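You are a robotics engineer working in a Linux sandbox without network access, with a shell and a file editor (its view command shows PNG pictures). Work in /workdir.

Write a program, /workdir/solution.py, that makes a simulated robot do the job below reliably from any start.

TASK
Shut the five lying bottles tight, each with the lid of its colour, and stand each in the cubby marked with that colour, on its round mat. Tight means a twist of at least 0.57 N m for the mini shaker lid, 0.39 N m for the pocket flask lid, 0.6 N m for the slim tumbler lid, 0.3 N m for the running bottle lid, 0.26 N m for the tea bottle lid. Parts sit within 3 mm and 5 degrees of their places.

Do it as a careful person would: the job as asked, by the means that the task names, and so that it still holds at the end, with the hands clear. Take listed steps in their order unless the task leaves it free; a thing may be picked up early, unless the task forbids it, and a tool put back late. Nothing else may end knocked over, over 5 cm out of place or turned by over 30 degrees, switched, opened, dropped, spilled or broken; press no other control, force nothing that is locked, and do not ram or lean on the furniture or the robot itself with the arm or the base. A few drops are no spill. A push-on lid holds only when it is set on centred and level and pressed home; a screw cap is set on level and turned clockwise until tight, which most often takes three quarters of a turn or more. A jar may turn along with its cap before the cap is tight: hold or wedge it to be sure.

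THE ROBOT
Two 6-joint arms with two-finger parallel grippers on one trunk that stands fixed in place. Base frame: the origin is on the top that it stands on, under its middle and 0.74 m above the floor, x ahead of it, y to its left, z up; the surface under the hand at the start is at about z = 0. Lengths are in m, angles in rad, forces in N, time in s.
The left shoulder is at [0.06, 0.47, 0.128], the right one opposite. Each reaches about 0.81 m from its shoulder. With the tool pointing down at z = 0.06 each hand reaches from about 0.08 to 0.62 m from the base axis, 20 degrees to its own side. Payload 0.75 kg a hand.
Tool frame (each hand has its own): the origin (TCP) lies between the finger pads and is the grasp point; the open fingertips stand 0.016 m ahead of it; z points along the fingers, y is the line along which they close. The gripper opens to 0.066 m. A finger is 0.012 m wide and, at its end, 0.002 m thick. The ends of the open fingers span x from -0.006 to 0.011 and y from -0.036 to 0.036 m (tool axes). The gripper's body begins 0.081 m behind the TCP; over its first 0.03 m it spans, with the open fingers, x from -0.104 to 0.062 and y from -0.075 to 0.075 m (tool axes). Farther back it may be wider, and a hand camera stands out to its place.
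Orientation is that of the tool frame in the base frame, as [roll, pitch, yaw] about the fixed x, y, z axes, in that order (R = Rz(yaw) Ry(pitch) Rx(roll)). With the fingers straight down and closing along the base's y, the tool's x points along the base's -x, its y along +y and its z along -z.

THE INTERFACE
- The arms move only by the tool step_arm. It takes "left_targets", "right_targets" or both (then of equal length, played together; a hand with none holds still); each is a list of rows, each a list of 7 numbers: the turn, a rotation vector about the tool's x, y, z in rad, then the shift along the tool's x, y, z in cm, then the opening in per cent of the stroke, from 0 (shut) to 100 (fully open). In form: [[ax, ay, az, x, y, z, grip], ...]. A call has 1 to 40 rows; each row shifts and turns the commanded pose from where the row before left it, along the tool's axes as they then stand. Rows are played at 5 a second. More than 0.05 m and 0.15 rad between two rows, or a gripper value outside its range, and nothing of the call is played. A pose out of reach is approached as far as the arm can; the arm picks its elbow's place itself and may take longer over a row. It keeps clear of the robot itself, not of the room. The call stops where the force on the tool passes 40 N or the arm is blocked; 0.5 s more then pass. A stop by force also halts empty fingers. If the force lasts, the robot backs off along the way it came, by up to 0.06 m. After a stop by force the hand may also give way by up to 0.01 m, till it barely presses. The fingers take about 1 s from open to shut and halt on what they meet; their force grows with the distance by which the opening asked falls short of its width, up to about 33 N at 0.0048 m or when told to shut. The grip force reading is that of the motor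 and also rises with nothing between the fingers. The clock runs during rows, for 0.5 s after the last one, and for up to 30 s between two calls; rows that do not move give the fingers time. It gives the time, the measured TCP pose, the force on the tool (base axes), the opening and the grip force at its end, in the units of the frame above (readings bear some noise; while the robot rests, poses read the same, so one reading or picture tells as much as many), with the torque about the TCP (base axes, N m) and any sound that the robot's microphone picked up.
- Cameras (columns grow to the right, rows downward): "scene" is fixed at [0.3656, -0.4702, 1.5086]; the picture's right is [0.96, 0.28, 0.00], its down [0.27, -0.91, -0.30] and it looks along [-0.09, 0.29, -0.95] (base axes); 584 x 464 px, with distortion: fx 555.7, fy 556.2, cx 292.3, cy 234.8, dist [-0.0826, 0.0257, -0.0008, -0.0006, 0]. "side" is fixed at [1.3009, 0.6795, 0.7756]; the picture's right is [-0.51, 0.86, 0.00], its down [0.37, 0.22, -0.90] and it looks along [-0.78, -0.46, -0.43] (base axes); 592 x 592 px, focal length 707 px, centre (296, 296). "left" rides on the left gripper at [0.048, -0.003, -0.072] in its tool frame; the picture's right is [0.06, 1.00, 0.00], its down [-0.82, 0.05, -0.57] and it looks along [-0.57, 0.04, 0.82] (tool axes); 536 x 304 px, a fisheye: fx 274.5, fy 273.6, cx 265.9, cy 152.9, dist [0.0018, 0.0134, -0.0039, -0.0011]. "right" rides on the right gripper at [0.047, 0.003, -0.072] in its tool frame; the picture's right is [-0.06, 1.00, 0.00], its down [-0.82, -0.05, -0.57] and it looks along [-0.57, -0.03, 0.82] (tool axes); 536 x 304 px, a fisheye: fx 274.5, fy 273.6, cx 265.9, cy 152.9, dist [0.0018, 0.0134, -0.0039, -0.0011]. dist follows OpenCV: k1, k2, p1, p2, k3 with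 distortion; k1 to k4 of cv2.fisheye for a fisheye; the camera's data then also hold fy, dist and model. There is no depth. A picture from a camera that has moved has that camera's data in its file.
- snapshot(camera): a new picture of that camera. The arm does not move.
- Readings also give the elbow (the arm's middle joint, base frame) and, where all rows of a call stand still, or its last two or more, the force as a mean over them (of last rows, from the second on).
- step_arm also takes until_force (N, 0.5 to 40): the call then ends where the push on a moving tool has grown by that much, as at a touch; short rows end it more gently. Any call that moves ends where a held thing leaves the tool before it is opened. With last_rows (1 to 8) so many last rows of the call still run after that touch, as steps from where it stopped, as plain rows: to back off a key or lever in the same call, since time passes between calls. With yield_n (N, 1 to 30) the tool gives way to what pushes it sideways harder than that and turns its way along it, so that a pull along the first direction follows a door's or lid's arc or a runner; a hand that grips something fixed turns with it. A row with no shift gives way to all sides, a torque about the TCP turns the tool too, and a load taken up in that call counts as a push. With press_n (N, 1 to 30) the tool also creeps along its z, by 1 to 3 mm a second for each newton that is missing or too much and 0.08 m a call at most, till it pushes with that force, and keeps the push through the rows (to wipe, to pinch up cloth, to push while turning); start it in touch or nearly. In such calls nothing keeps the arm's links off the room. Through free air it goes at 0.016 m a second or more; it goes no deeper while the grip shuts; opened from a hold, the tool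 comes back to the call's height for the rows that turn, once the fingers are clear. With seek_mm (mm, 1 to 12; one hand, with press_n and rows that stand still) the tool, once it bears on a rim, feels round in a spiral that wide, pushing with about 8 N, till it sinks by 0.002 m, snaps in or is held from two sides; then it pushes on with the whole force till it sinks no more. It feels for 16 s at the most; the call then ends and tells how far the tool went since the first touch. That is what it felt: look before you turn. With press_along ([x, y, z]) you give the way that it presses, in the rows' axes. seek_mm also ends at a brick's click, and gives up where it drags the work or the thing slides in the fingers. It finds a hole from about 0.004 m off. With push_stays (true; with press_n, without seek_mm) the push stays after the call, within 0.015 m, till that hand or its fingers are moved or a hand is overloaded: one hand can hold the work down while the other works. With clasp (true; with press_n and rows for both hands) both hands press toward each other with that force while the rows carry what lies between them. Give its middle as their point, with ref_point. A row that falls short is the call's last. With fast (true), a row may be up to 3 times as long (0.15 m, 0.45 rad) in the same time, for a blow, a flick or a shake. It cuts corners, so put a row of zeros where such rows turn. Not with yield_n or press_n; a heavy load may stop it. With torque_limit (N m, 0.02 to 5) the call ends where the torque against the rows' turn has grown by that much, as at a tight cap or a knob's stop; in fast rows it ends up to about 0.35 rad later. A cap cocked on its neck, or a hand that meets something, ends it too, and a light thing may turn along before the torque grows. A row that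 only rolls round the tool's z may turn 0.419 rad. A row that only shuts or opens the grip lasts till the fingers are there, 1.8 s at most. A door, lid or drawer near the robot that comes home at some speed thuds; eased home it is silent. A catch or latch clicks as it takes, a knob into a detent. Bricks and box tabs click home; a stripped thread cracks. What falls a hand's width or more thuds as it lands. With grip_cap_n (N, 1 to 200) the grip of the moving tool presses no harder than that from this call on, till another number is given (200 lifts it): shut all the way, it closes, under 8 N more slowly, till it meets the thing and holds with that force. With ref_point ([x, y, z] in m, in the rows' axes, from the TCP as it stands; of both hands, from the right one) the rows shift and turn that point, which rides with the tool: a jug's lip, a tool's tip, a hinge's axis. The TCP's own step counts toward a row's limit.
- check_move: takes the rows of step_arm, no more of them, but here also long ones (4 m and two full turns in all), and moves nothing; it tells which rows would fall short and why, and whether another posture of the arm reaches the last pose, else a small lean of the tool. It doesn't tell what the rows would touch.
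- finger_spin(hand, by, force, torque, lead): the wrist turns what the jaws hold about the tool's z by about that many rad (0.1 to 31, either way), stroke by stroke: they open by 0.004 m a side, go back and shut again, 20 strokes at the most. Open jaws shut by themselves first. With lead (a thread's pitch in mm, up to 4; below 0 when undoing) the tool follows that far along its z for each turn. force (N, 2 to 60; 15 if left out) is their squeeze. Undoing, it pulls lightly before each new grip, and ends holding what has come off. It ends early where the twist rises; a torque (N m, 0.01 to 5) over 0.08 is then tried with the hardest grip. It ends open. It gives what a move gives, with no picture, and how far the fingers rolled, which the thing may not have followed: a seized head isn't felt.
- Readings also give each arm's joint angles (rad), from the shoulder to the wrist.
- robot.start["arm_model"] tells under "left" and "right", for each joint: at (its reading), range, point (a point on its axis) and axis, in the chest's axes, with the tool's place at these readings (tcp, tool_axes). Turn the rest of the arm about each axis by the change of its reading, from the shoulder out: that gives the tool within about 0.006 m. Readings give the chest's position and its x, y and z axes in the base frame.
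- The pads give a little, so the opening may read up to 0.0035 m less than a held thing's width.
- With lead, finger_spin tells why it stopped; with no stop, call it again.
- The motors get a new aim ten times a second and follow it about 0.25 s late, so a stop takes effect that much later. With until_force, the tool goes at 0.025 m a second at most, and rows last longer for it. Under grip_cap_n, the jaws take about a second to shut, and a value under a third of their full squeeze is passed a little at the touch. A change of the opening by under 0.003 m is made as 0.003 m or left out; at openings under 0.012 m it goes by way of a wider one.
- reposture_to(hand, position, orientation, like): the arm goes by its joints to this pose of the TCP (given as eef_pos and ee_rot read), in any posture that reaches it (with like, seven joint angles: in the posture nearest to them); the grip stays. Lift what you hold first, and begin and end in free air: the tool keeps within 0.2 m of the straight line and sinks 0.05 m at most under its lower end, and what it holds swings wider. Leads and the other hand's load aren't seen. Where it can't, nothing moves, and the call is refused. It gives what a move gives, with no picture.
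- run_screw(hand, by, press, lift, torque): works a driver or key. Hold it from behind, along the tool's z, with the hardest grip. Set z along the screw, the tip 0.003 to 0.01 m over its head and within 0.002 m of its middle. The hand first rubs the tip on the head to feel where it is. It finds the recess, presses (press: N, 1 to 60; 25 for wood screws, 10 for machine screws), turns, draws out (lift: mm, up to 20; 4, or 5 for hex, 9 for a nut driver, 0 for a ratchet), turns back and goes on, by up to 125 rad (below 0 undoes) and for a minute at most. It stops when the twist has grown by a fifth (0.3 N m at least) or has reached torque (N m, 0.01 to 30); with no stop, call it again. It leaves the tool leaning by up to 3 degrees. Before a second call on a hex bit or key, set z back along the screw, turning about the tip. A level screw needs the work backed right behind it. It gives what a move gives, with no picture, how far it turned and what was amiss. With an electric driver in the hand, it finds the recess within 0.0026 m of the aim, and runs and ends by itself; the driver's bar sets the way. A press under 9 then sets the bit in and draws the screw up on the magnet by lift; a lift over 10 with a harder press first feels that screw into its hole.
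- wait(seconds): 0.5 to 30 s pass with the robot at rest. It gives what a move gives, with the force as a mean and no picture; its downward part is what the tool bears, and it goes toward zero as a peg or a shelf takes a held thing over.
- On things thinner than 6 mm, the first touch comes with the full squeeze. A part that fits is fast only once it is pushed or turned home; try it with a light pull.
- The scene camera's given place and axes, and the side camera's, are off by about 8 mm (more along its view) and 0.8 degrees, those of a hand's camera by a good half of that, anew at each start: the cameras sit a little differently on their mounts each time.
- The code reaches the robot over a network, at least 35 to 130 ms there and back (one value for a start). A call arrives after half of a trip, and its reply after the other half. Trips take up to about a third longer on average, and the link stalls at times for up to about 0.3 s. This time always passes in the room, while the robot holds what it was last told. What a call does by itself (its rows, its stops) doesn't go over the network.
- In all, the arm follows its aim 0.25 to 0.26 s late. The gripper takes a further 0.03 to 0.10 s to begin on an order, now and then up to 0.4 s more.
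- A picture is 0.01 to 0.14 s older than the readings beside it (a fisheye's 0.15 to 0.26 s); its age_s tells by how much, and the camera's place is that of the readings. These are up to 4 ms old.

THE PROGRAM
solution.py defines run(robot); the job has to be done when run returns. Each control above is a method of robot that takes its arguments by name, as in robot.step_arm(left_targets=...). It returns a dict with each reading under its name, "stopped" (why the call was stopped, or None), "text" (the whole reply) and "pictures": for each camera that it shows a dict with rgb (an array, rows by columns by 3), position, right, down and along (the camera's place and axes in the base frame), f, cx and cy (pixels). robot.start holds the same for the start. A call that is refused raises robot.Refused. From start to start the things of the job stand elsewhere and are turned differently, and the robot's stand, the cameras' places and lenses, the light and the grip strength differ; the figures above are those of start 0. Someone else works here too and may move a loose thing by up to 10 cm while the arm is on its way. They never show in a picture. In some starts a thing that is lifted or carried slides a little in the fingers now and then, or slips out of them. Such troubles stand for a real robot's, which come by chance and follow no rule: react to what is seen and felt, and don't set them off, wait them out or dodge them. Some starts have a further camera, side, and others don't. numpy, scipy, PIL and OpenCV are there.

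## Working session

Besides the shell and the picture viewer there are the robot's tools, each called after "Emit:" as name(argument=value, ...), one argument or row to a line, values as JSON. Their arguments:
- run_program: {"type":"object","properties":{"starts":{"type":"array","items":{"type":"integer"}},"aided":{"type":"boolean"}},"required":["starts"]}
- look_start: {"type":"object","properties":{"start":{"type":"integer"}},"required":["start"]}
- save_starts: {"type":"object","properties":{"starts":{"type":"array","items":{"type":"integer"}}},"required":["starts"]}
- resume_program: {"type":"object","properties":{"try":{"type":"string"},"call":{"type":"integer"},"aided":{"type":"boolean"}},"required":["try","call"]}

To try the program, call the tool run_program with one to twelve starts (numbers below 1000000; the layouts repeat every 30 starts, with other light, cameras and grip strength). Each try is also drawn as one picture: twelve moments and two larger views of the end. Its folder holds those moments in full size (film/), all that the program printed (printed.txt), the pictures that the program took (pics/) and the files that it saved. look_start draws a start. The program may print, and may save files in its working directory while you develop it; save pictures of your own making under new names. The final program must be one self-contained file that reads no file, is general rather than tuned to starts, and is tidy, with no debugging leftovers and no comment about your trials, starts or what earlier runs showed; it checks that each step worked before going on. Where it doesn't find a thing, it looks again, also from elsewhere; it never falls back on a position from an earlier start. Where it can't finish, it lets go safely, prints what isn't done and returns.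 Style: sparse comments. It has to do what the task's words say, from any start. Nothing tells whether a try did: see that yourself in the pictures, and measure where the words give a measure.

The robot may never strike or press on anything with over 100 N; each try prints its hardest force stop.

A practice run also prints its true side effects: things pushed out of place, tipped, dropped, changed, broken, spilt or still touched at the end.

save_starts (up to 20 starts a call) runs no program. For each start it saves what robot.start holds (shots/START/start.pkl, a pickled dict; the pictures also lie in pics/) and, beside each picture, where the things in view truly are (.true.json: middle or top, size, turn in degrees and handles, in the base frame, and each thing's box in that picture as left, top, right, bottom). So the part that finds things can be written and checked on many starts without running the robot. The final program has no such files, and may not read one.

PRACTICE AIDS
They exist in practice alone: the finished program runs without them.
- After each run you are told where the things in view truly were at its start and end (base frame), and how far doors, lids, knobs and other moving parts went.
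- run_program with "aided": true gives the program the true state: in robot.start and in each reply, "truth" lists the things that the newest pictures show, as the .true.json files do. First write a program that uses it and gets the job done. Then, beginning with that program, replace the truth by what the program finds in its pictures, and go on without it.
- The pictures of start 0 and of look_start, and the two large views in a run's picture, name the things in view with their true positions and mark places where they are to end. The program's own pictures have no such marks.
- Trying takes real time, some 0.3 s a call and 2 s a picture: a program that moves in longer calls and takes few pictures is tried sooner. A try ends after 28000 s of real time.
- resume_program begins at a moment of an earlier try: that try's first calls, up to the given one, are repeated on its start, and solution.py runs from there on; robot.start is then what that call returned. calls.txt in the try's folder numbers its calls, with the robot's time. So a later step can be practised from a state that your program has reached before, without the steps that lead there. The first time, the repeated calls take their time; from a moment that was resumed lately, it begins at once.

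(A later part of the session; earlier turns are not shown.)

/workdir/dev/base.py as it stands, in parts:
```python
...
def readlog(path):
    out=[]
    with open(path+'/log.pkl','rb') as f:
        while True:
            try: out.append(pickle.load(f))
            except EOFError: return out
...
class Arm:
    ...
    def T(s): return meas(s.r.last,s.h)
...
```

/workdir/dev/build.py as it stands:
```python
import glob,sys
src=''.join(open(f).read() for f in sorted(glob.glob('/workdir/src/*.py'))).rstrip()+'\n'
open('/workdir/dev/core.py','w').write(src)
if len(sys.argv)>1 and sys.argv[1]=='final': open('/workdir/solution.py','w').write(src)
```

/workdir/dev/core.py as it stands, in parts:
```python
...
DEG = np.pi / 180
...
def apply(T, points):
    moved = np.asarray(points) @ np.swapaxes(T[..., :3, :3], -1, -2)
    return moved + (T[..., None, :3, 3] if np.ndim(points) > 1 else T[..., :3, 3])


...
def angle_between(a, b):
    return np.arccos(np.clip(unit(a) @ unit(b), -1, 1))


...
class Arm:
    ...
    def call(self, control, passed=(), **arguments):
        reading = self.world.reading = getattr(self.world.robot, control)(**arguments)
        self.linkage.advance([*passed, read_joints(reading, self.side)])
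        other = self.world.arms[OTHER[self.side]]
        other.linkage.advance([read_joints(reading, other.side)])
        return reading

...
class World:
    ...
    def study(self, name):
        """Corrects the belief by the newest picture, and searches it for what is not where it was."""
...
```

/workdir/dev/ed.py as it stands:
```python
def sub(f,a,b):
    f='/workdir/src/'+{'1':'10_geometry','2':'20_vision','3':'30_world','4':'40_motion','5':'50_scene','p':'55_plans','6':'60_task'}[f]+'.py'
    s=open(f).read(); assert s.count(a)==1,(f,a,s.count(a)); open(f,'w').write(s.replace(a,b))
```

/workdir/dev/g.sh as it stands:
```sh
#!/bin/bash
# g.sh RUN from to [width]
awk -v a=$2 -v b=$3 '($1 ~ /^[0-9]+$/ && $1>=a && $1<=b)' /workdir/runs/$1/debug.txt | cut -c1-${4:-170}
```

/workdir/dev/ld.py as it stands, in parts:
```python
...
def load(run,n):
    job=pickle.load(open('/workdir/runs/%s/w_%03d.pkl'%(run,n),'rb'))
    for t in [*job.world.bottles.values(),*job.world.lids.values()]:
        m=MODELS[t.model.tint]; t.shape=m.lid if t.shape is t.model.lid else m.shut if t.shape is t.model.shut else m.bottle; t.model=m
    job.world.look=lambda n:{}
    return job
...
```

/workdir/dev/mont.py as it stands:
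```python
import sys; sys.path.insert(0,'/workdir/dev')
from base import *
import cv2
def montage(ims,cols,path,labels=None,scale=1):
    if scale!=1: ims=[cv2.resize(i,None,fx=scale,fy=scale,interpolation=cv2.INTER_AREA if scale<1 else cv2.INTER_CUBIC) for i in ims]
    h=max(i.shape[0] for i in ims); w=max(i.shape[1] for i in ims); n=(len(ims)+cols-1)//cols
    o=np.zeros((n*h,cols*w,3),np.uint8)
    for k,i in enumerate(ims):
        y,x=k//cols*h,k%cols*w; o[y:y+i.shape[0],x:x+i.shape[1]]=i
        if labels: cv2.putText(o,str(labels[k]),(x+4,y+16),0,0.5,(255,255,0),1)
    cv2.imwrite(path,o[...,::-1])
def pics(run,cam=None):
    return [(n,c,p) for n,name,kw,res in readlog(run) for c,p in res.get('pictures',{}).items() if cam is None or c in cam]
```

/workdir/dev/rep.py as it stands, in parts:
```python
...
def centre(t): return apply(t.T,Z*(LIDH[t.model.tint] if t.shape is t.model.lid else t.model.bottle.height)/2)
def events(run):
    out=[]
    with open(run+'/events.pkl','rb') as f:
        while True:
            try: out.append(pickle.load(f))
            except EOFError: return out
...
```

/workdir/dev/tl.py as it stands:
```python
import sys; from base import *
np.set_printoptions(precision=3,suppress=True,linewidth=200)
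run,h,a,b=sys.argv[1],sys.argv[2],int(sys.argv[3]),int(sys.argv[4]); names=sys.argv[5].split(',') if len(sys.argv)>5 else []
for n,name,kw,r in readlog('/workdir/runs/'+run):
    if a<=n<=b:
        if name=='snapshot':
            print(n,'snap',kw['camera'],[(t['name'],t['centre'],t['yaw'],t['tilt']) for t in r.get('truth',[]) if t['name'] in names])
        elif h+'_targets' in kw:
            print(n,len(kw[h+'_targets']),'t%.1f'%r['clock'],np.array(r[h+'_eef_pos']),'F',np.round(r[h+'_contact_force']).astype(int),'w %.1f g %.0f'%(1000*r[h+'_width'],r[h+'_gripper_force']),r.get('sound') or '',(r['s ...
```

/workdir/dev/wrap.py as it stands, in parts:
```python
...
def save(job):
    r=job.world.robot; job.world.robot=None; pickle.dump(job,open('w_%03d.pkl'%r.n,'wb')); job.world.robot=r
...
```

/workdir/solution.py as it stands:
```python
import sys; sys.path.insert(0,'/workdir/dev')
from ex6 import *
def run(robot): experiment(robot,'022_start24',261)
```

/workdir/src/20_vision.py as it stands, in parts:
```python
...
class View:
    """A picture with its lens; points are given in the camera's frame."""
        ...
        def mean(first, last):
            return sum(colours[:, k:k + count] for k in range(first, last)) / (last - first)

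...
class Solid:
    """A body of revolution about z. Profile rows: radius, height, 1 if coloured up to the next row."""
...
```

```bash
cd /workdir/dev; python3 tl.py 022_start23 left 36 52 "pocket flask,pocket flask lid"; python3 tl.py 022_start23 right 52 80 "pocket flask,pocket flask lid"; cat mz.py; python3 mz.py 022_start23/40,022_start23/42,022_start23/46,022_start23/52,022_start23/54,022_start23/58 2 1.4
```

```text
36 snap left [('pocket flask', [0.358, 0.315, 0.024], 91.0, 90), ('pocket flask lid', [0.425, -0.302, 0.176], 33.0, 0)]
37 3 t77.5 [0.381 0.311 0.023] F [ 6 -1 -2] w 65.9 g 0  
38 2 t79.4 [0.382 0.31  0.023] F [5 0 1] w 44.8 g 32  
39 5 t80.9 [0.378 0.312 0.043] F [ 0  1 -7] w 44.8 g 32  
40 snap left [('pocket flask', [0.355, 0.316, 0.044], 91.0, 90), ('pocket flask lid', [0.424, -0.303, 0.176], 33.0, 0)]
41 35 t89.5 [ 0.409 -0.06   0.134] F [-8  7  2] w 44.8 g 32  
42 snap left [('pocket flask', [0.396, -0.064, 0.103], -10.0, 0), ('pocket flask lid', [0.424, -0.303, 0.177], 32.0, 0)]
43 5 t91.2 [ 0.41  -0.06   0.117] F [ 1 -2  1] w 44.8 g 32  
44 5 t92.8 [ 0.409 -0.059  0.109] F [-3  2  5] w 44.8 g 32  
45 2 t94.2 [ 0.409 -0.059  0.109] F [-2  2  0] w 65.9 g 0  
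46 snap left [('pocket flask', [0.396, -0.064, 0.079], -10.0, 0), ('pocket flask lid', [0.424, -0.304, 0.177], 32.0, 0)]
47 3 t95.5 [ 0.407 -0.059  0.105] F [-6  4  3] w 65.9 g 0  
48 3 t96.7 [ 0.408 -0.058  0.105] F [-1  0 -6] w 65.9 g 0  
49 3 t97.8 [ 0.41  -0.058  0.108] F [-1  0 -4] w 65.9 g 0  
50 2 t99.7 [ 0.41  -0.058  0.11 ] F [-7  6  0] w 45.1 g 32  
52 snap right [('pocket flask', [0.397, -0.064, 0.08], -10.0, 0), ('pocket flask lid', [0.385, -0.097, 0.19], 13.0, 1)]
52 snap right [('pocket flask', [0.397, -0.064, 0.08], -10.0, 0), ('pocket flask lid', [0.385, -0.097, 0.19], 13.0, 1)]
53 6 t105.4 [ 0.401 -0.052  0.196] F [-11 -15  -7] w 47.0 g 31  
54 snap right [('pocket flask', [0.397, -0.064, 0.08], -10.0, 0), ('pocket flask lid', [0.403, -0.058, 0.184], 13.0, 2)]
55 3 t106.8 [ 0.401 -0.055  0.187] F [ 1  0 -2] w 47.0 g 32  
56 4 t108.2 [ 0.4   -0.054  0.194] F [13 17  6] w 47.0 g 31  
57 3 t109.3 [ 0.4   -0.055  0.194] F [ 9 11  2] w 47.0 g 32  
58 snap right [('pocket flask', [0.397, -0.064, 0.08], -10.0, 0), ('pocket flask lid', [0.402, -0.061, 0.181], 13.0, 2)]
59 3 t110.8 [ 0.399 -0.057  0.193] F [13 16  6] w 47.0 g 32  
60 6 t112.5 [ 0.399 -0.058  0.187] F [10 13  8] w 47.0 g 32  
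61 4 t113.9 [ 0.398 -0.058  0.186] F [11 14  4] w 47.0 g 31  
62 2 t132.1 [ 0.395 -0.063  0.176] F [ 8 17 10] w 47.0 g 32  
63 2 t133.3 [ 0.4   -0.074  0.17 ] F [ 8 14  4] w 65.9 g 0  
64 4 t134.6 [ 0.401 -0.071  0.174] F [-10 -14  -6] w 65.9 g 0  
65 8 t136.8 [ 0.401 -0.071  0.213] F [-11 -14  -8] w 65.9 g 0  
71 20 t154.1 [ 0.274 -0.552  0.299] F [5 0 4] w 65.9 g 0  
72 snap scene [('pocket flask', [0.398, -0.06, 0.079], -10.0, 0), ('pocket flask lid', [0.398, -0.06, 0.164], 12.0, 0)]
74 snap left [('pocket flask', [0.398, -0.06, 0.079], -10.0, 0), ('pocket flask lid', [0.398, -0.06, 0.164], 12.0, 0)]
76 snap left [('pocket flask', [0.398, -0.06, 0.079], -10.0, 0), ('pocket flask lid', [0.398, -0.06, 0.164], 12.0, 0)]
78 snap left [('pocket flask', [0.398, -0.06, 0.079], -10.0, 0), ('pocket flask lid', [0.398, -0.06, 0.164], 12.0, 0)]
80 8 t171.8 [ 0.383 -0.447  0.237] F [-9 -2 -4] w 65.9 g 0  
from mont import *
import sys,os
# mz.py run/n[:x0:y0:x1:y1],... cols scale gamma
cols=int(sys.argv[2]); sc=float(sys.argv[3]); gam=float(sys.argv[4]) if len(sys.argv)>4 else .7
ims=[];names=[];cache={}
for spec in sys.argv[1].split(','):
    if '/' in spec: run,spec=spec.split('/')
    if run not in cache: cache={run:{n:p['rgb'] for n,c,p in pics('/workdir/runs/'+run)}}
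    n,*b=map(int,spec.split(':')); x0,y0,x1,y1=b or (0,0,999,999)
    im=cache[run][n][y0:y1,x0:x1]; im=(255*(im/255.)**gam).astype(np.uint8)
    im=cv2.resize(im,None,fx=sc,fy=sc,interpolation=cv2.INTER_CUBIC)
    f='/workdir/runs/%s/dbg_%03d.npy'%(run,n)
    if os.path.exists(f) and len(sys.argv)<=5:
        for x,y,k in np.load(f): cv2.circle(im,(int((x+.5-x0)*sc),int((y+.5-y0)*sc)),1,[(90,90,255),(0,255,0),(255,0,0)][int(k)],-1)
    ims.append(im); names.append('%s %d'%(run[-2:],n))
montage(ims,cols,'/workdir/pics/m.png',names)
```

View /workdir/pics/m.png

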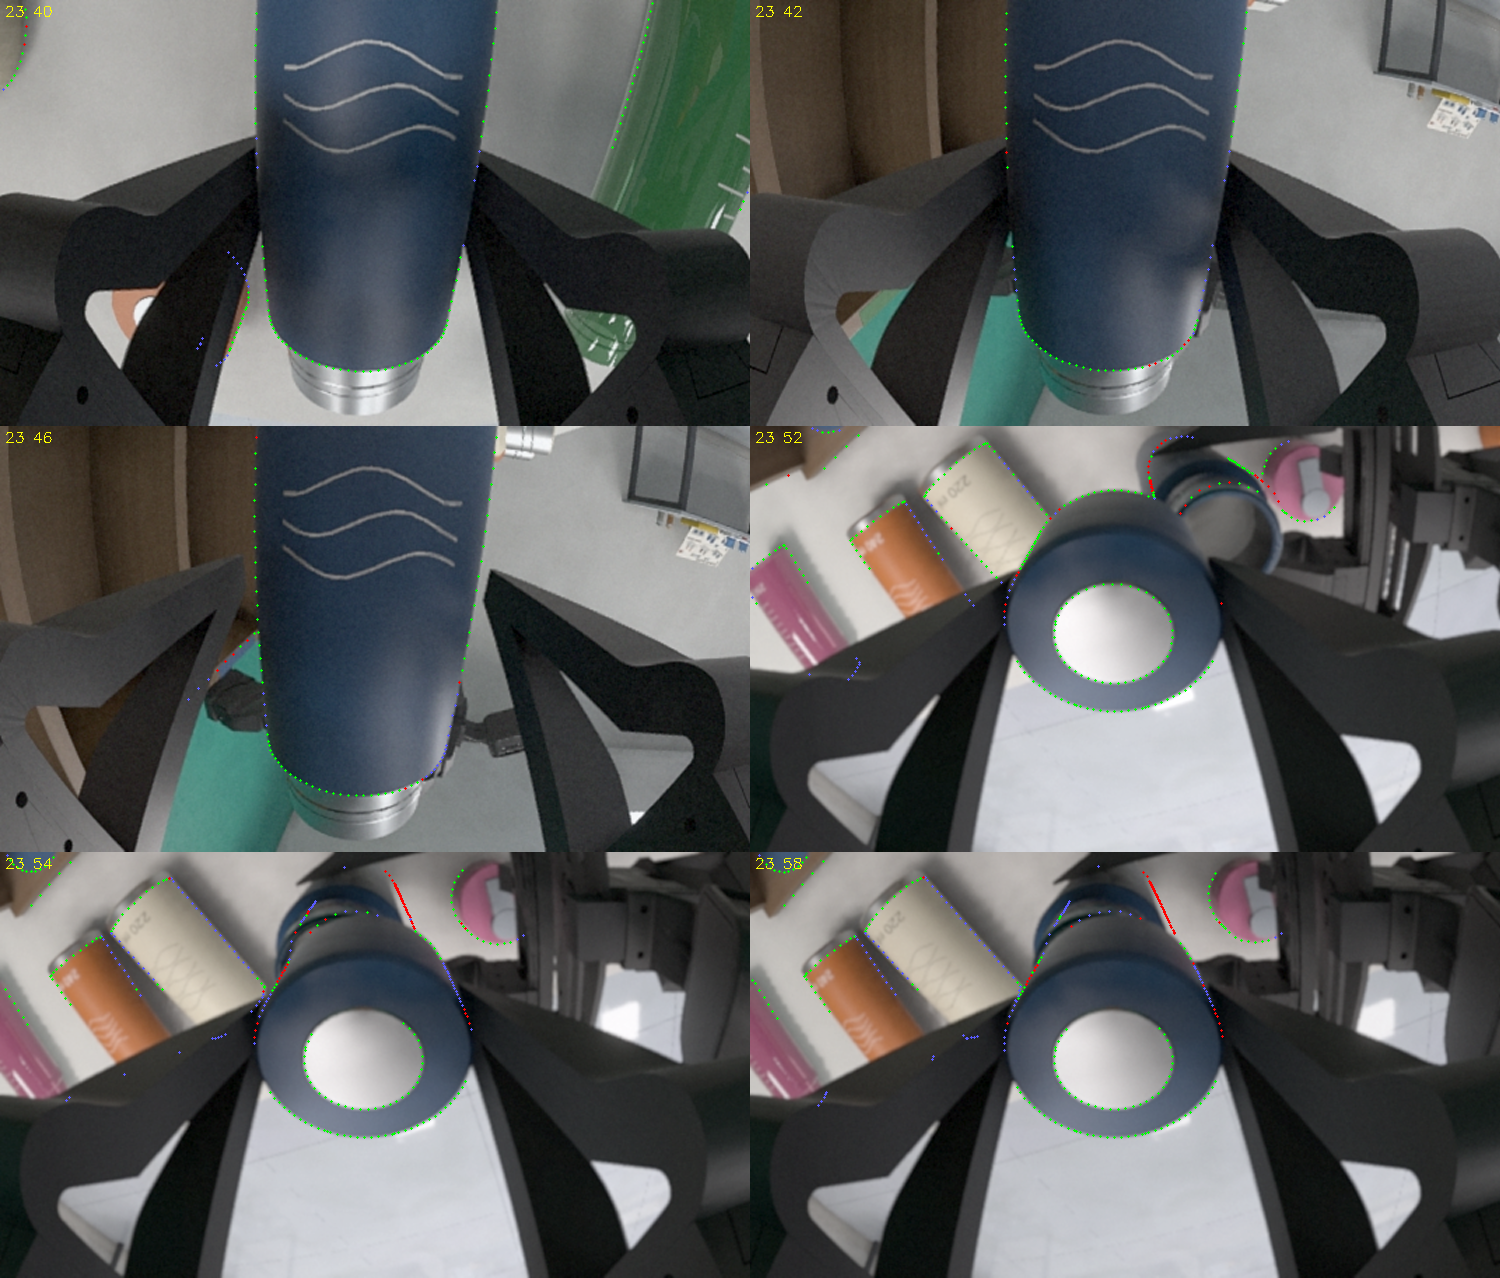

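```bash
cd /workdir/dev; cat rep.py; cat > t4.py <<'E'
import re,glob,sys,numpy as np
rows={}
for d in sorted(glob.glob('/workdir/runs/'+sys.argv[1])):
    L=open(d+'/debug.txt').read().split('\n')
    for i,l in enumerate(L):
        m=re.match(r'(\d+) > set_on (\w+) (\w+)',l)
        if not m: continue
        t=m.group(3); out=[]; seek=0; pre=None
        for k in L[i-8:i]:
            a=re.search(r' %s\*?:(\d+)/(\d+)\((-?\d+),(-?\d+)'%t,k)
            if a: pre=np.array([int(a.group(3)),int(a.group(4))])
        for k in L[i+1:i+60]:
            if '> ' in k: break
            seek+='seek' in k
            a=re.search(r' %s\*:(\d+)/(\d+)\((-?\d+),(-?\d+)'%t,k); b=re.search(r' %sL\*:(\d+)/(\d+)\((-?\d+),(-?\d+)'%t,k)
            if a and b:
                lid=np.array([int(b.group(3)),int(b.group(4))])
                if not out: out.append('pre %.0f |'%np.hypot(*(pre-lid)))
                out.append('%s:%.0f'%(a.group(1),np.hypot(*(np.array([int(a.group(3)),int(a.group(4))])-lid))))
        rows.setdefault(t,[]).append('%s/%s %s %s'%(d.split('/')[-1].replace('_start','_'),m.group(1),' '.join(out),'SEEK'*seek))
for t,r in rows.items(): print(t,'; '.join(r))
E
python3 t4.py '02[12]_*'
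```

```text
"""open-loop replay of a run's events with the present vision code"""
import core,pickle,sys,collections,time
from core import *
from base import readlog
np.set_printoptions(precision=1,suppress=True,linewidth=200)
LIDH={'pink':.029,'blue':.0325,'cream':.027,'green':.0347,'orange':.0285}
def short(t): return t.shape.tint[:2]+('L' if t.shape is t.model.lid else 'S' if t.shape is t.model.shut else '') if hasattr(t,'model') else 'rack'
def centre(t): return apply(t.T,Z*(LIDH[t.model.tint] if t.shape is t.model.lid else t.model.bottle.height)/2)
def events(run):
    out=[]
    with open(run+'/events.pkl','rb') as f:
        while True:
            try: out.append(pickle.load(f))
            except EOFError: return out
def replay(name,last=9999,out=None,hook=None,dbg=True):
    run='/workdir/runs/'+name; L={n:res for n,k,kw,res in readlog(run)}
    class R: start=L[0]; Refused=KeyError
    job=Job(R()); w=job.world; Arm.grip=lambda s,width:None; truth={t['name']:t for t in L[0].get('truth',[])}; rec=[]; lids=dict(w.lids)
    for e in events(run):
        if e[0]=='flags':
            for k,(shut,shelved) in e[1].items():
                b=w.bottles[k]; b.shelved=shelved
                if shut and b.shape is not b.model.shut:
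                    b.shape=b.model.shut; l=w.lids[k]; l.found=False
                    for a in w.arms.values():
                        if a.load is l: a.load=None
            continue
        kind,n=e[:2]
        if n>last: break
        if kind=='call':
            class Rb:
                def go(s): return L[n]
            w.robot=Rb(); w.arms[e[2]].call('go',e[3])
        elif kind=='snap':
            w.views[e[2]]=View(L[n]['pictures'][e[2]],w.views[e[2]].white); truth={t['name']:t for t in L[n].get('truth',[])}
        elif kind=='find_rack': w.find_rack(e[2])
        elif kind=='attach':
            t=(lids if e[3][1] else w.bottles)[e[3][0]]; t.found=True; job.attach(w.arms[e[2]],t,e[4],e[5])
        elif kind=='release':
            if w.arms[e[2]].load: job.release(w.arms[e[2]],sigma=.003 if name<'019' else e[3])
        elif kind=='centre': w.centre(w.arms[e[2]].tool if e[2] in SIDE else lids[e[2][0]],w.bottles[e[3][0]],*e[4:])
        elif kind=='unsettle': (lids if e[2][1] else w.bottles)[e[2][0]].unsettle(e[3])
        elif kind=='study':
            if hook: hook(n,e[2],w,truth)
            S=w.study(e[2]); p=w.rack.T[:2,3]; gauge=np.r_[p-[min((.1635,.2135),key=lambda v:abs(v-p[0])),min((0,.05),key=lambda v:abs(v-p[1]))],0]; o=[]
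            for t,x in S.items():
                if x.support+x.against<8: continue
                tr=truth.get(getattr(t,'name',0)); s=''
                if tr and t.found:
                    d=(apply(inverse(w.rack.T),centre(t))+np.r_[p,0]-gauge-tr['centre'])*1000; tilt=angle_between(t.T[:3,2],Z)/DEG-tr['tilt']
                    s='(%.0f,%.0f,%.0f'%tuple(d)+('|%.0f)'%tilt if abs(tilt)>1.2 else ')'); rec.append((name,n,e[2],short(t),bool(t.parent),x.support,x.against,x.count,*d,tilt,tr['centre'][0]-(p-gauge[:2])[0]<.02 and abs(tr['centre'][1])<.36,tr['tilt'],t.shelved))
                o.append('%s%s:%d/%d%s'%(short(t),'*'*bool(t.parent),x.support,x.against,s))
            if out: print(n,'look',e[2],*o,*['MISS '+short(t) for t in w.wanted if not t.found],file=out,flush=True)
            if S and dbg: np.save(run+'/dbg_%03d.npy'%n,np.vstack([np.c_[x.pixels,np.where(x.sure<.3,0,1+(np.abs(x.miss)>2.4*x.noise))] for x in S.values()]))
    return job,rec
def summary(rec):
    G=collections.defaultdict(list)
    for r in rec:
        if r[2] in SIDE and r[7]>40 and not r[14] and not (r[0]=='018_start4' and r[3]=='blS'): G[(r[3],'hand' if r[4] else 'cubby' if r[12] else 'lying' if r[13]>45 else 'table')].append(r[5:12])
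    for k in sorted(G,key=lambda k:(k[1],k[0])):
        a=np.array(G[k],float); r=np.hypot(a[:,3],a[:,4])
        print('%-4s%-6s n%3d sup %.2f ag %.2f worst ag/sup %.2f  xy med %.1f p90 %.1f max %.1f  z %.1f+-%.1f tilt rms %.1f max %.1f'%(*k,len(a),(a[:,0]/a[:,2]).mean(),(a[:,1]/a[:,2]).mean(),(a[:,1]/(a[:,0]+5)).max(),np.median(r),np.percentile(r,90),r.max(),np.median(a[:,5]),a[:,5].std(),np.sqrt((a[:,6]**2).mean()),np.abs(a[:,6]).max()))
def one(name): return replay(name,out=open('/workdir/runs/%s/rep.txt'%name,'w'))[1]
if __name__=='__main__':
    from multiprocessing import Pool
    t0=time.time(); rec=sum(Pool(2).map(one,sys.argv[1].split(','),1),[]); pickle.dump(rec,open('/tmp/rec.pkl','wb')); summary(rec); print('t',time.time()-t0)
bl 021_10/57 pre 1 | 15:1 52:1 53:0 ; 021_3/189 pre 1 | 18:1 51:0 54:1 ; 021_5/58 pre 2 | 26:1 59:0 55:1 ; 021_7/59 pre 4 | 34:1 50:1 46:2 ; 021_9/660 pre 2 | 38:1 53:1 59:1 ; 022_11/63 pre 0 | 21:1 46:1 52:1 ; 022_12/55 pre 1 | 21:1 50:2 47:1 ; 022_14/56 pre 4 | 40:1 53:1 46:1 ; 022_15/59 pre 3 | 31:2 54:0 52:1 ; 022_16/61 pre 0 | 19:1 55:1 53:1 ; 022_18/57 pre 1 | 37:1 64:1 58:1 ; 022_19/347 pre 1 | 36:1 50:1 50:1 ; 022_21/456 pre 3 | 37:3 54:2 50:1 ; 022_22/504 pre 1 | 29:2 51:1 47:0 ; 022_23/50 pre 4 | 27:10 SEEK; 022_24/58 pre 0 | 29:0 54:0 46:0 ; 022_38/282 pre 2 | 37:1 57:1 53:1 
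pi 021_10/172 pre 3 | 29:1 48:1 49:1 ; 021_3/564 pre 1 | 41:1 50:2 35:1 ; 021_5/291 pre 2 | 30:2 39:2 49:0 SEEK; 021_7/571 pre 1 | 36:1 33:2 28:0 ; 021_9/56 pre 1 | 27:1 45:0 44:0 ; 022_11/237 pre 2 | 42:2 55:1 49:1 ; 022_12/167 pre 1 | 37:1 48:0 48:1 ; 022_14/430 pre 1 | 21:1 49:1 50:2 ; 022_15/192 pre 3 | 47:2 53:2 48:2 ; 022_16/183 pre 2 | 33:0 42:0 38:1 ; 022_18/655 pre 1 | 26:0 43:1 48:1 SEEK; 022_19/499 pre 1 | 34:1 42:0 50:1 ; 022_21/57 pre 3 | 30:3 46:1 53:2 ; 022_22/54 pre 1 | 32:4 40:1 37:0 ; 022_23/697 pre 1 | 30:0 47:0 48:0 ; 022_38/420 pre 2 | 33:2 51:1 46:1 
or 021_10/320 pre 1 | 16:0 34:1 37:0 ; 021_3/313 pre 1 | 29:1 65:2 62:1 ; 021_5/413 pre 4 | 21:10 44:6 49:8 ; 021_7/453 pre 1 | 38:1 57:1 54:0 ; 021_8/56 pre 1 | 24:2 56:2 50:2 ; 021_9/189 pre 4 | 21:1 56:1 51:1 SEEK; 022_11/563 pre 1 | 39:1 62:1 62:1 ; 022_12/283 pre 0 | 35:1 57:1 53:0 ; 022_14/169 pre 1 | 30:1 65:1 65:2 ; 022_15/318 pre 2 | 42:0 51:1 47:1 SEEK; 022_16/306 pre 3 | 32:2 72:1 60:1 SEEK; 022_18/175 pre 1 | 22:2 60:1 55:1 ; 022_19/54 pre 2 | 29:1 68:1 69:1 ; 022_21/164 pre 2 | 27:1 66:1 67:1 ; 022_22/385 pre 1 | 31:1 50:1 45:1 ; 022_23/225 pre 1 | 24:2 64:0 60:1 ; 022_24/172 pre 3 | 28:0 57:1 62:0 SEEK; 022_38/52 pre 1 | 34:0 62:1 61:2 
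gr 021_10/445 pre 2 | 28:1 40:1 40:0 ; 021_3/56 pre 1 | 38:1 44:1 51:2 SEEK; 021_5/171 pre 1 | 27:2 47:2 45:1 SEEK; 021_7/175 pre 3 | 28:2 44:2 49:2 SEEK; 021_9/517 pre 0 | 28:1 57:1 54:2 SEEK; 022_11/371 pre 1 | 31:0 51:2 53:2 ; 022_12/561 pre 7 | 35:2 41:2 42:1 SEEK; 022_14/572 pre 1 | 37:2 54:1 52:2 ; 022_16/568 pre 3 | 23:1 47:2 48:2 ; 022_18/502 pre 4 | 28:3 54:1 44:1 SEEK; 022_19/653 pre 1 | 42:1 41:1 38:0 ; 022_21/587 pre 2 | 31:2 63:1 62:1 ; 022_22/172 pre 2 | 32:0 47:1 50:0 ; 022_23/503 pre 2 | 22:1 56:0 56:1 SEEK; 022_38/560 pre 1 | 27:1 48:1 38:1 
cr 021_10/557 pre 1 | 14:1 34:2 31:1 ; 021_3/435 pre 6 | 35:2 30:2 44:2 ; 021_5/536 pre 2 | 26:1 45:1 55:1 ; 021_7/308 pre 1 | 23:2 58:1 53:1 ; 021_9/345 pre 2 | 20:1 38:1 36:1 SEEK; 022_12/411 pre 1 | 19:1 42:0 44:1 ; 022_14/284 pre 2 | 26:1 53:0 48:1 ; 022_15/432 pre 1 | 32:1 48:0 36:1 ; 022_16/438 pre 2 | 36:2 52:1 60:1 ; 022_18/310 pre 0 | 20:1 45:1 44:1 ; 022_19/198 pre 1 | 30:1 58:1 44:1 SEEK; 022_21/280 pre 2 | 28:1 40:0 35:0 ; 022_22/278 pre 1 | 35:0 46:1 36:1 ; 022_23/333 pre 0 | 18:0 40:1 46:1 ; 022_24/303 pre 0 | 31:0 47:0 28:1 SEEK; 022_38/159 pre 1 | 23:1 44:1 45:2 SEEK
```

```bash
cd /workdir/dev; sh g.sh 021_start5 413 425 | grep -E "look|seek"; sh g.sh 022_start38 52 64 | grep look;  sh g.sh 022_start12 411 420 | grep look; python3 mz.py 021_start5/415:150:0:450:200,417:150:0:450:200,022_start38/54:150:0:450:200,56:150:0:450:200,022_start12/413:100:0:400:200,415:100:0:400:200 2 2.4
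```

```text
415 look left d1.9 rack:26/0 or*:21/0(8,-14,0|4d) orL*:139/0(3,-5,-1) 
417 look left d1.4 rack:22/0 or*:44/0(9,-9,3|3d) crL:15/1(5,-8,0) orL*:117/1(3,-7,4|4d) 
421 look left d0.4 rack:22/0 or*:49/0(10,-9,4|3d) crL:14/1(5,-7,0) orL*:119/0(3,-6,2|3d) 
54 look left d1.4 rack:27/0 bl:10/0(12,4,-0) or*:34/0(9,-1,0) orL*:132/0(9,-1,1) 
56 look left d0.7 rack:24/0 bl:13/1(12,3,-0) or*:62/0(9,-1,0) orL*:112/1(8,-1,1) 
62 look left d0.9 rack:21/0 bl:15/0(12,3,-0) or*:61/0(11,-1,0) orL*:120/1(9,-2,2) 
413 look left d0.5 rack:31/0 cr*:19/0(5,4,1) crL*:60/2(4,3,-2) 
415 look left d0.4 rack:33/0 cr*:42/0(5,4,2) crL*:52/6(5,4,-2) 
```

View /workdir/pics/m.png

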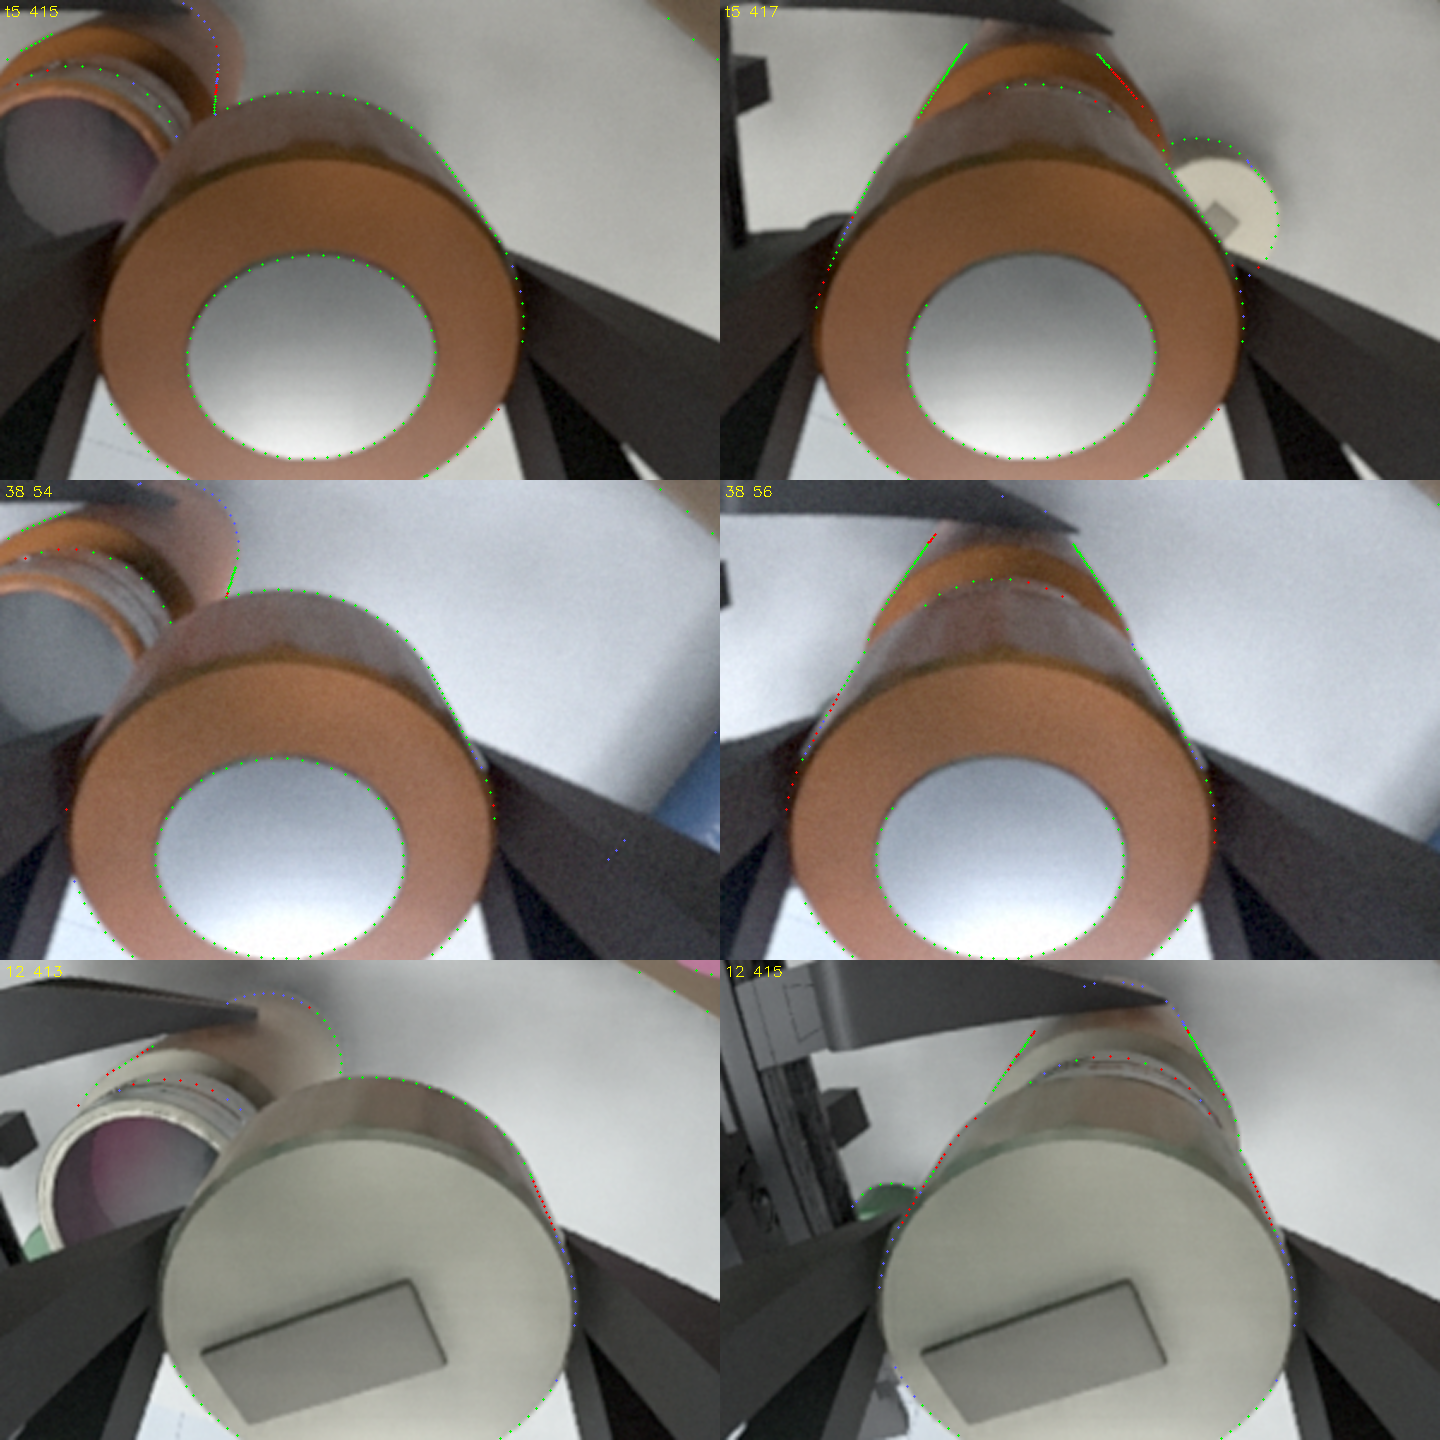

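```bash
cd /workdir/dev; cat > so.py <<'E'
"""replays the looks of set_on from saved states; cache in /tmp/so.pkl"""
from ld import *
import re,glob,os
from rep import events,centre
from base import readlog
def cases(pat):
    out=[]
    for d in sorted(glob.glob('/workdir/runs/'+pat)):
        ns=[(int(m.group(1)),m.group(2),m.group(3)) for m in re.finditer(r'(\d+) > set_on (\w+) (\w+)',open(d+'/debug.txt').read())]
        L={n:res for n,k,kw,res in readlog(d) if any(a<n<a+16 for a,_,_ in ns)}; ev=events(d)
        for n0,side,t in ns:
            E=[];k=0
            for e in ev:
                if e[0] in('call','snap','study') and e[1]>n0 and k<3 and e[1] in L:
                    E.append(e); k+=e[0]=='study'
            name=d.split('/')[-1]; f='/tmp/so/%s_%d.pkl'%(name,n0); pickle.dump((name,n0,side,t,E,{e[1]:L[e[1]] for e in E}),open(f,'wb'))
def one(f,dbg=False):
    name,n0,side,t,E,L=pickle.load(open(f,'rb')); j=load(name,n0); w=j.world; b=[b for k,b in w.bottles.items() if k[:2]==t][0]; lid=w.lids[b.model.tint]; out=[]; ring=[]
    for e in E:
        n=e[1]
        if e[0]=='call':
            class Rb:
                def go(s): return L[n]
            w.robot=Rb(); w.arms[e[2]].call('go',e[3])
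        elif e[0]=='snap': w.views[e[2]]=View(L[n]['pictures'][e[2]],w.views[e[2]].white); tr={t['name']:t for t in L[n].get('truth',[])}
        else:
            S=w.study(e[2]); B,D=tr.get(b.name),tr.get(lid.name); x=S.get(b)
            if B and D and x:
                d=(apply(b.T,Z*b.shape.height)-centre(lid)-(np.array(B['centre'])-D['centre']))*1000; out.append((x.support,x.against,x.count,np.hypot(*d[:2]),angle_between(b.T[:3,2],Z)/DEG-B['tilt']))
            if S: np.save('/workdir/runs/%s/dbg_%03d.npy'%(name,n),np.vstack([np.c_[x.pixels,np.where(x.sure<.3,0,1+(np.abs(x.miss)>2.4*x.noise))] for x in S.values()]))
    return name,n0,t,out
if __name__=='__main__':
    if not os.path.exists('/tmp/so'): os.mkdir('/tmp/so'); cases('02[12]_*')
    from multiprocessing import Pool
    R=Pool(2).map(one,sorted(glob.glob('/tmp/so/*')),1)
    for t in ('bl','or','cr','pi','gr'):
        for k in (0,-1):
            a=np.array([r[3][k] for r in R if r[2]==t and r[3]]); print(t,k,'sup %.0f ag %.1f n %.0f err rms %.2f max %.1f tilt rms %.1f'%(*a[:,:3].mean(0),np.sqrt((a[:,3]**2).mean()),a[:,3].max(),np.sqrt((a[:,4]**2).mean())))
    for r in R:
        if max(o[3] for o in r[3])>2.8: print(r[:3],np.array(r[3])[:,[0,3]].round(1).tolist())
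E
time OMP_NUM_THREADS=1 python3 so.py
python3 - <<'E'
from ed import sub
sub('2',"        self.bottle = Solid(tint, body + [(neck, length, bare), (0, length, bare)])","        self.bottle = Solid(tint, body + [(neck, length, 1), (neck - self.WALL, length, bare), (0, length, bare)])")
sub('2',"    NECK, FOOT, BEVEL = 0.0206, 0.0078, 0.001","    NECK, FOOT, BEVEL, WALL = 0.0206, 0.0078, 0.001, 0.002")
E
python3 build.py;  OMP_NUM_THREADS=1 python3 so.py
```

```text
bl 0 sup 30 ag 0.0 n 54 err rms 1.73 max 6.4 tilt rms 0.5
bl -1 sup 49 ag 0.0 n 68 err rms 1.41 max 5.1 tilt rms 0.4
or 0 sup 30 ag 0.1 n 52 err rms 1.06 max 2.2 tilt rms 0.9
or -1 sup 56 ag 0.0 n 72 err rms 0.82 max 1.5 tilt rms 0.9
cr 0 sup 27 ag 0.0 n 42 err rms 1.15 max 2.9 tilt rms 0.4
cr -1 sup 43 ag 0.0 n 74 err rms 1.15 max 2.5 tilt rms 0.6
pi 0 sup 33 ag 0.5 n 42 err rms 1.64 max 2.5 tilt rms 0.8
pi -1 sup 45 ag 0.0 n 67 err rms 1.39 max 2.8 tilt rms 0.7
gr 0 sup 31 ag 0.0 n 59 err rms 1.49 max 3.8 tilt rms 0.4
gr -1 sup 49 ag 0.0 n 69 err rms 1.65 max 2.5 tilt rms 1.0
('021_start3', 435, 'cr') [[36.2, 2.9], [34.5, 1.9], [47.8, 1.1]]
('022_start12', 561, 'gr') [[35.1, 3.8], [41.0, 0.8], [42.8, 1.9]]
('022_start21', 57, 'pi') [[30.6, 2.1], [46.5, 2.1], [53.5, 2.8]]
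('022_start23', 50, 'bl') [[27.5, 6.4], [5.8, 6.0], [2.0, 5.1]]
bl 0 sup 46 ag 0.0 n 81 err rms 0.97 max 2.5 tilt rms 0.9
bl -1 sup 52 ag 0.0 n 69 err rms 0.74 max 1.6 tilt rms 0.7
or 0 sup 47 ag 0.1 n 79 err rms 1.02 max 2.2 tilt rms 1.2
or -1 sup 55 ag 0.0 n 73 err rms 0.82 max 1.3 tilt rms 1.0
cr 0 sup 39 ag 0.9 n 71 err rms 1.09 max 2.9 tilt rms 0.5
cr -1 sup 43 ag 0.0 n 74 err rms 1.18 max 2.5 tilt rms 0.7
pi 0 sup 33 ag 0.5 n 42 err rms 1.64 max 2.5 tilt rms 0.8
pi -1 sup 45 ag 0.0 n 67 err rms 1.39 max 2.8 tilt rms 0.7
gr 0 sup 31 ag 0.0 n 59 err rms 1.49 max 3.8 tilt rms 0.4
gr -1 sup 49 ag 0.0 n 69 err rms 1.65 max 2.5 tilt rms 1.0
('021_start3', 435, 'cr') [[43.7, 2.9], [29.6, 2.2], [47.4, 1.2]]
('022_start12', 561, 'gr') [[35.1, 3.8], [41.0, 0.8], [42.8, 1.9]]
('022_start21', 57, 'pi') [[30.6, 2.1], [46.5, 2.1], [53.5, 2.8]]
real	0m26.241s
user	0m40.506s
sys	0m1.936s
```

```bash
cd /workdir/dev; python3 mz.py 022_start23/52:280:0:430:130,021_start5/415:130:0:280:130,022_start38/54:130:0:280:130,022_start12/413:100:0:250:130,022_start18/59:280:0:430:130,022_start16/440:100:0:250:130 3 3.2
```

```text
(no output)
```

View /workdir/pics/m.png

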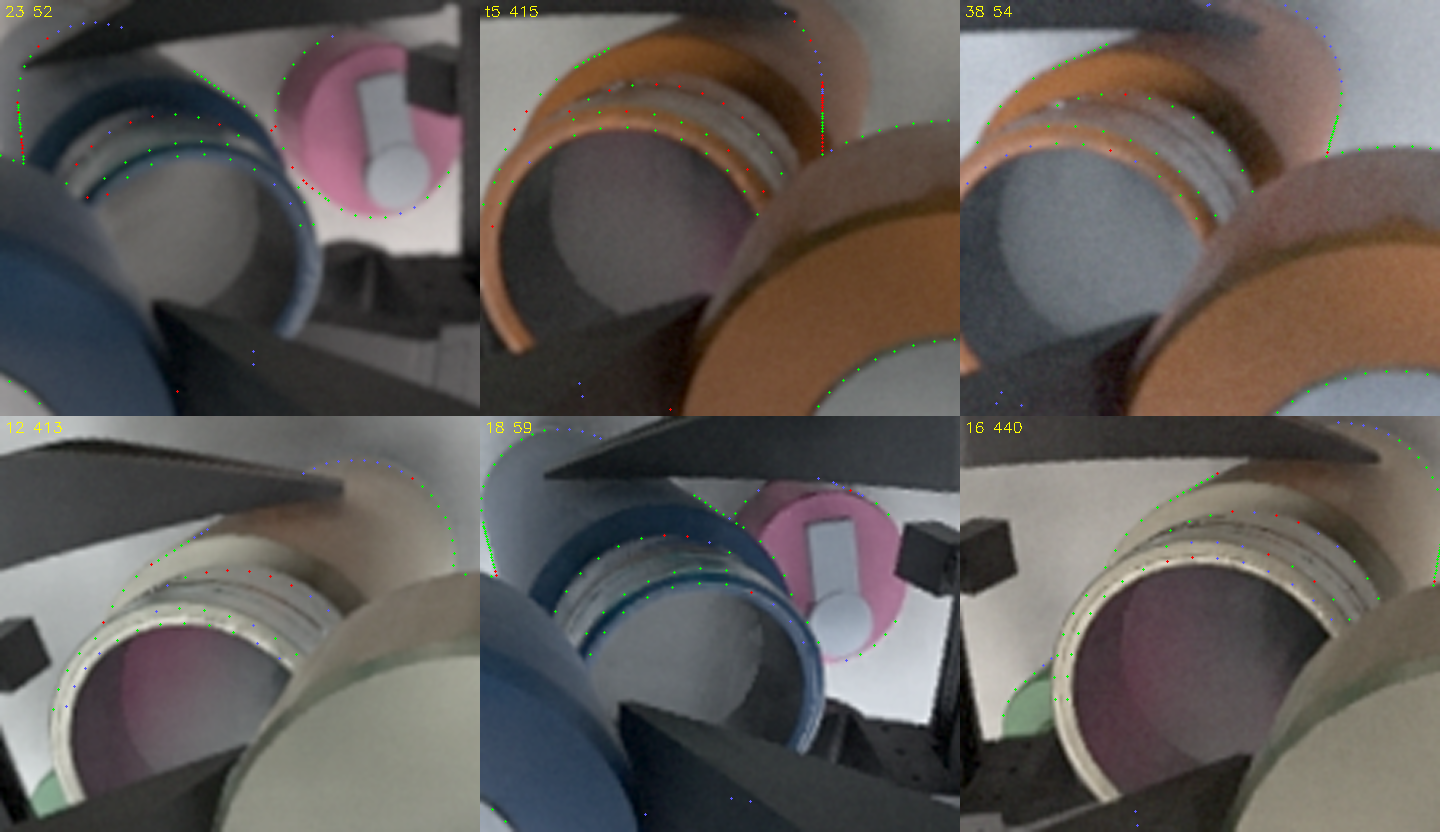

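```bash
cd /workdir/dev; for v in "0.0000 0.0027" "0.0006 0.0027" "0.0006 0.0032"; do set -- $v; python3 - <<E
import re
f='/workdir/src/20_vision.py'; s=open(f).read()
s=re.sub(r"        (rim = .*\n        )?self.bottle = Solid\(.*\n","        rim = [(neck, length, bare), (neck - $1, length, 1), (neck - $2, length, bare)]\n        self.bottle = Solid(tint, body + rim + [(0, length, bare)])\n",s,1) if 'rim = [(neck' in s or True else s
s=s.replace("NECK, FOOT, BEVEL, WALL = 0.0206, 0.0078, 0.001, 0.002","NECK, FOOT, BEVEL = 0.0206, 0.0078, 0.001")
open(f,'w').write(s)
E
python3 build.py; echo $v; OMP_NUM_THREADS=1 python3 so.py | head -6; done; grep -n "rim = " ../src/20_vision.py
```

```text
0.0000 0.0027
bl 0 sup 54 ag 0.0 n 93 err rms 0.98 max 2.0 tilt rms 0.4
bl -1 sup 52 ag 0.0 n 69 err rms 0.73 max 1.5 tilt rms 0.4
or 0 sup 58 ag 0.0 n 91 err rms 0.90 max 1.7 tilt rms 1.1
or -1 sup 56 ag 0.0 n 73 err rms 0.85 max 1.4 tilt rms 1.0
cr 0 sup 50 ag 0.0 n 84 err rms 1.05 max 2.4 tilt rms 0.5
cr -1 sup 44 ag 0.0 n 74 err rms 1.19 max 2.5 tilt rms 0.7
0.0006 0.0027
bl 0 sup 45 ag 0.1 n 80 err rms 1.16 max 2.5 tilt rms 0.8
bl -1 sup 53 ag 0.0 n 68 err rms 0.73 max 1.4 tilt rms 0.7
or 0 sup 45 ag 0.3 n 78 err rms 0.97 max 1.6 tilt rms 1.2
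or -1 sup 56 ag 0.0 n 72 err rms 0.89 max 1.5 tilt rms 1.2
cr 0 sup 37 ag 0.2 n 70 err rms 1.12 max 2.4 tilt rms 0.5
cr -1 sup 43 ag 0.0 n 73 err rms 1.19 max 2.5 tilt rms 0.7
0.0006 0.0032
bl 0 sup 43 ag 0.1 n 80 err rms 1.23 max 2.3 tilt rms 0.9
bl -1 sup 53 ag 0.0 n 68 err rms 0.76 max 1.4 tilt rms 0.7
or 0 sup 44 ag 0.1 n 77 err rms 0.94 max 1.7 tilt rms 1.2
or -1 sup 57 ag 0.0 n 73 err rms 0.94 max 1.9 tilt rms 1.2
cr 0 sup 38 ag 0.0 n 71 err rms 1.15 max 2.4 tilt rms 0.5
cr -1 sup 43 ag 0.0 n 73 err rms 1.24 max 2.5 tilt rms 0.8
345:        rim = [(neck, length, bare), (neck - 0.0006, length, 1), (neck - 0.0032, length, bare)]<stdin>:3: DeprecationWarning: 'count' is passed as positional argument
<stdin>:3: DeprecationWarning: 'count' is passed as positional argument
<stdin>:3: DeprecationWarning: 'count' is passed as positional argument
```

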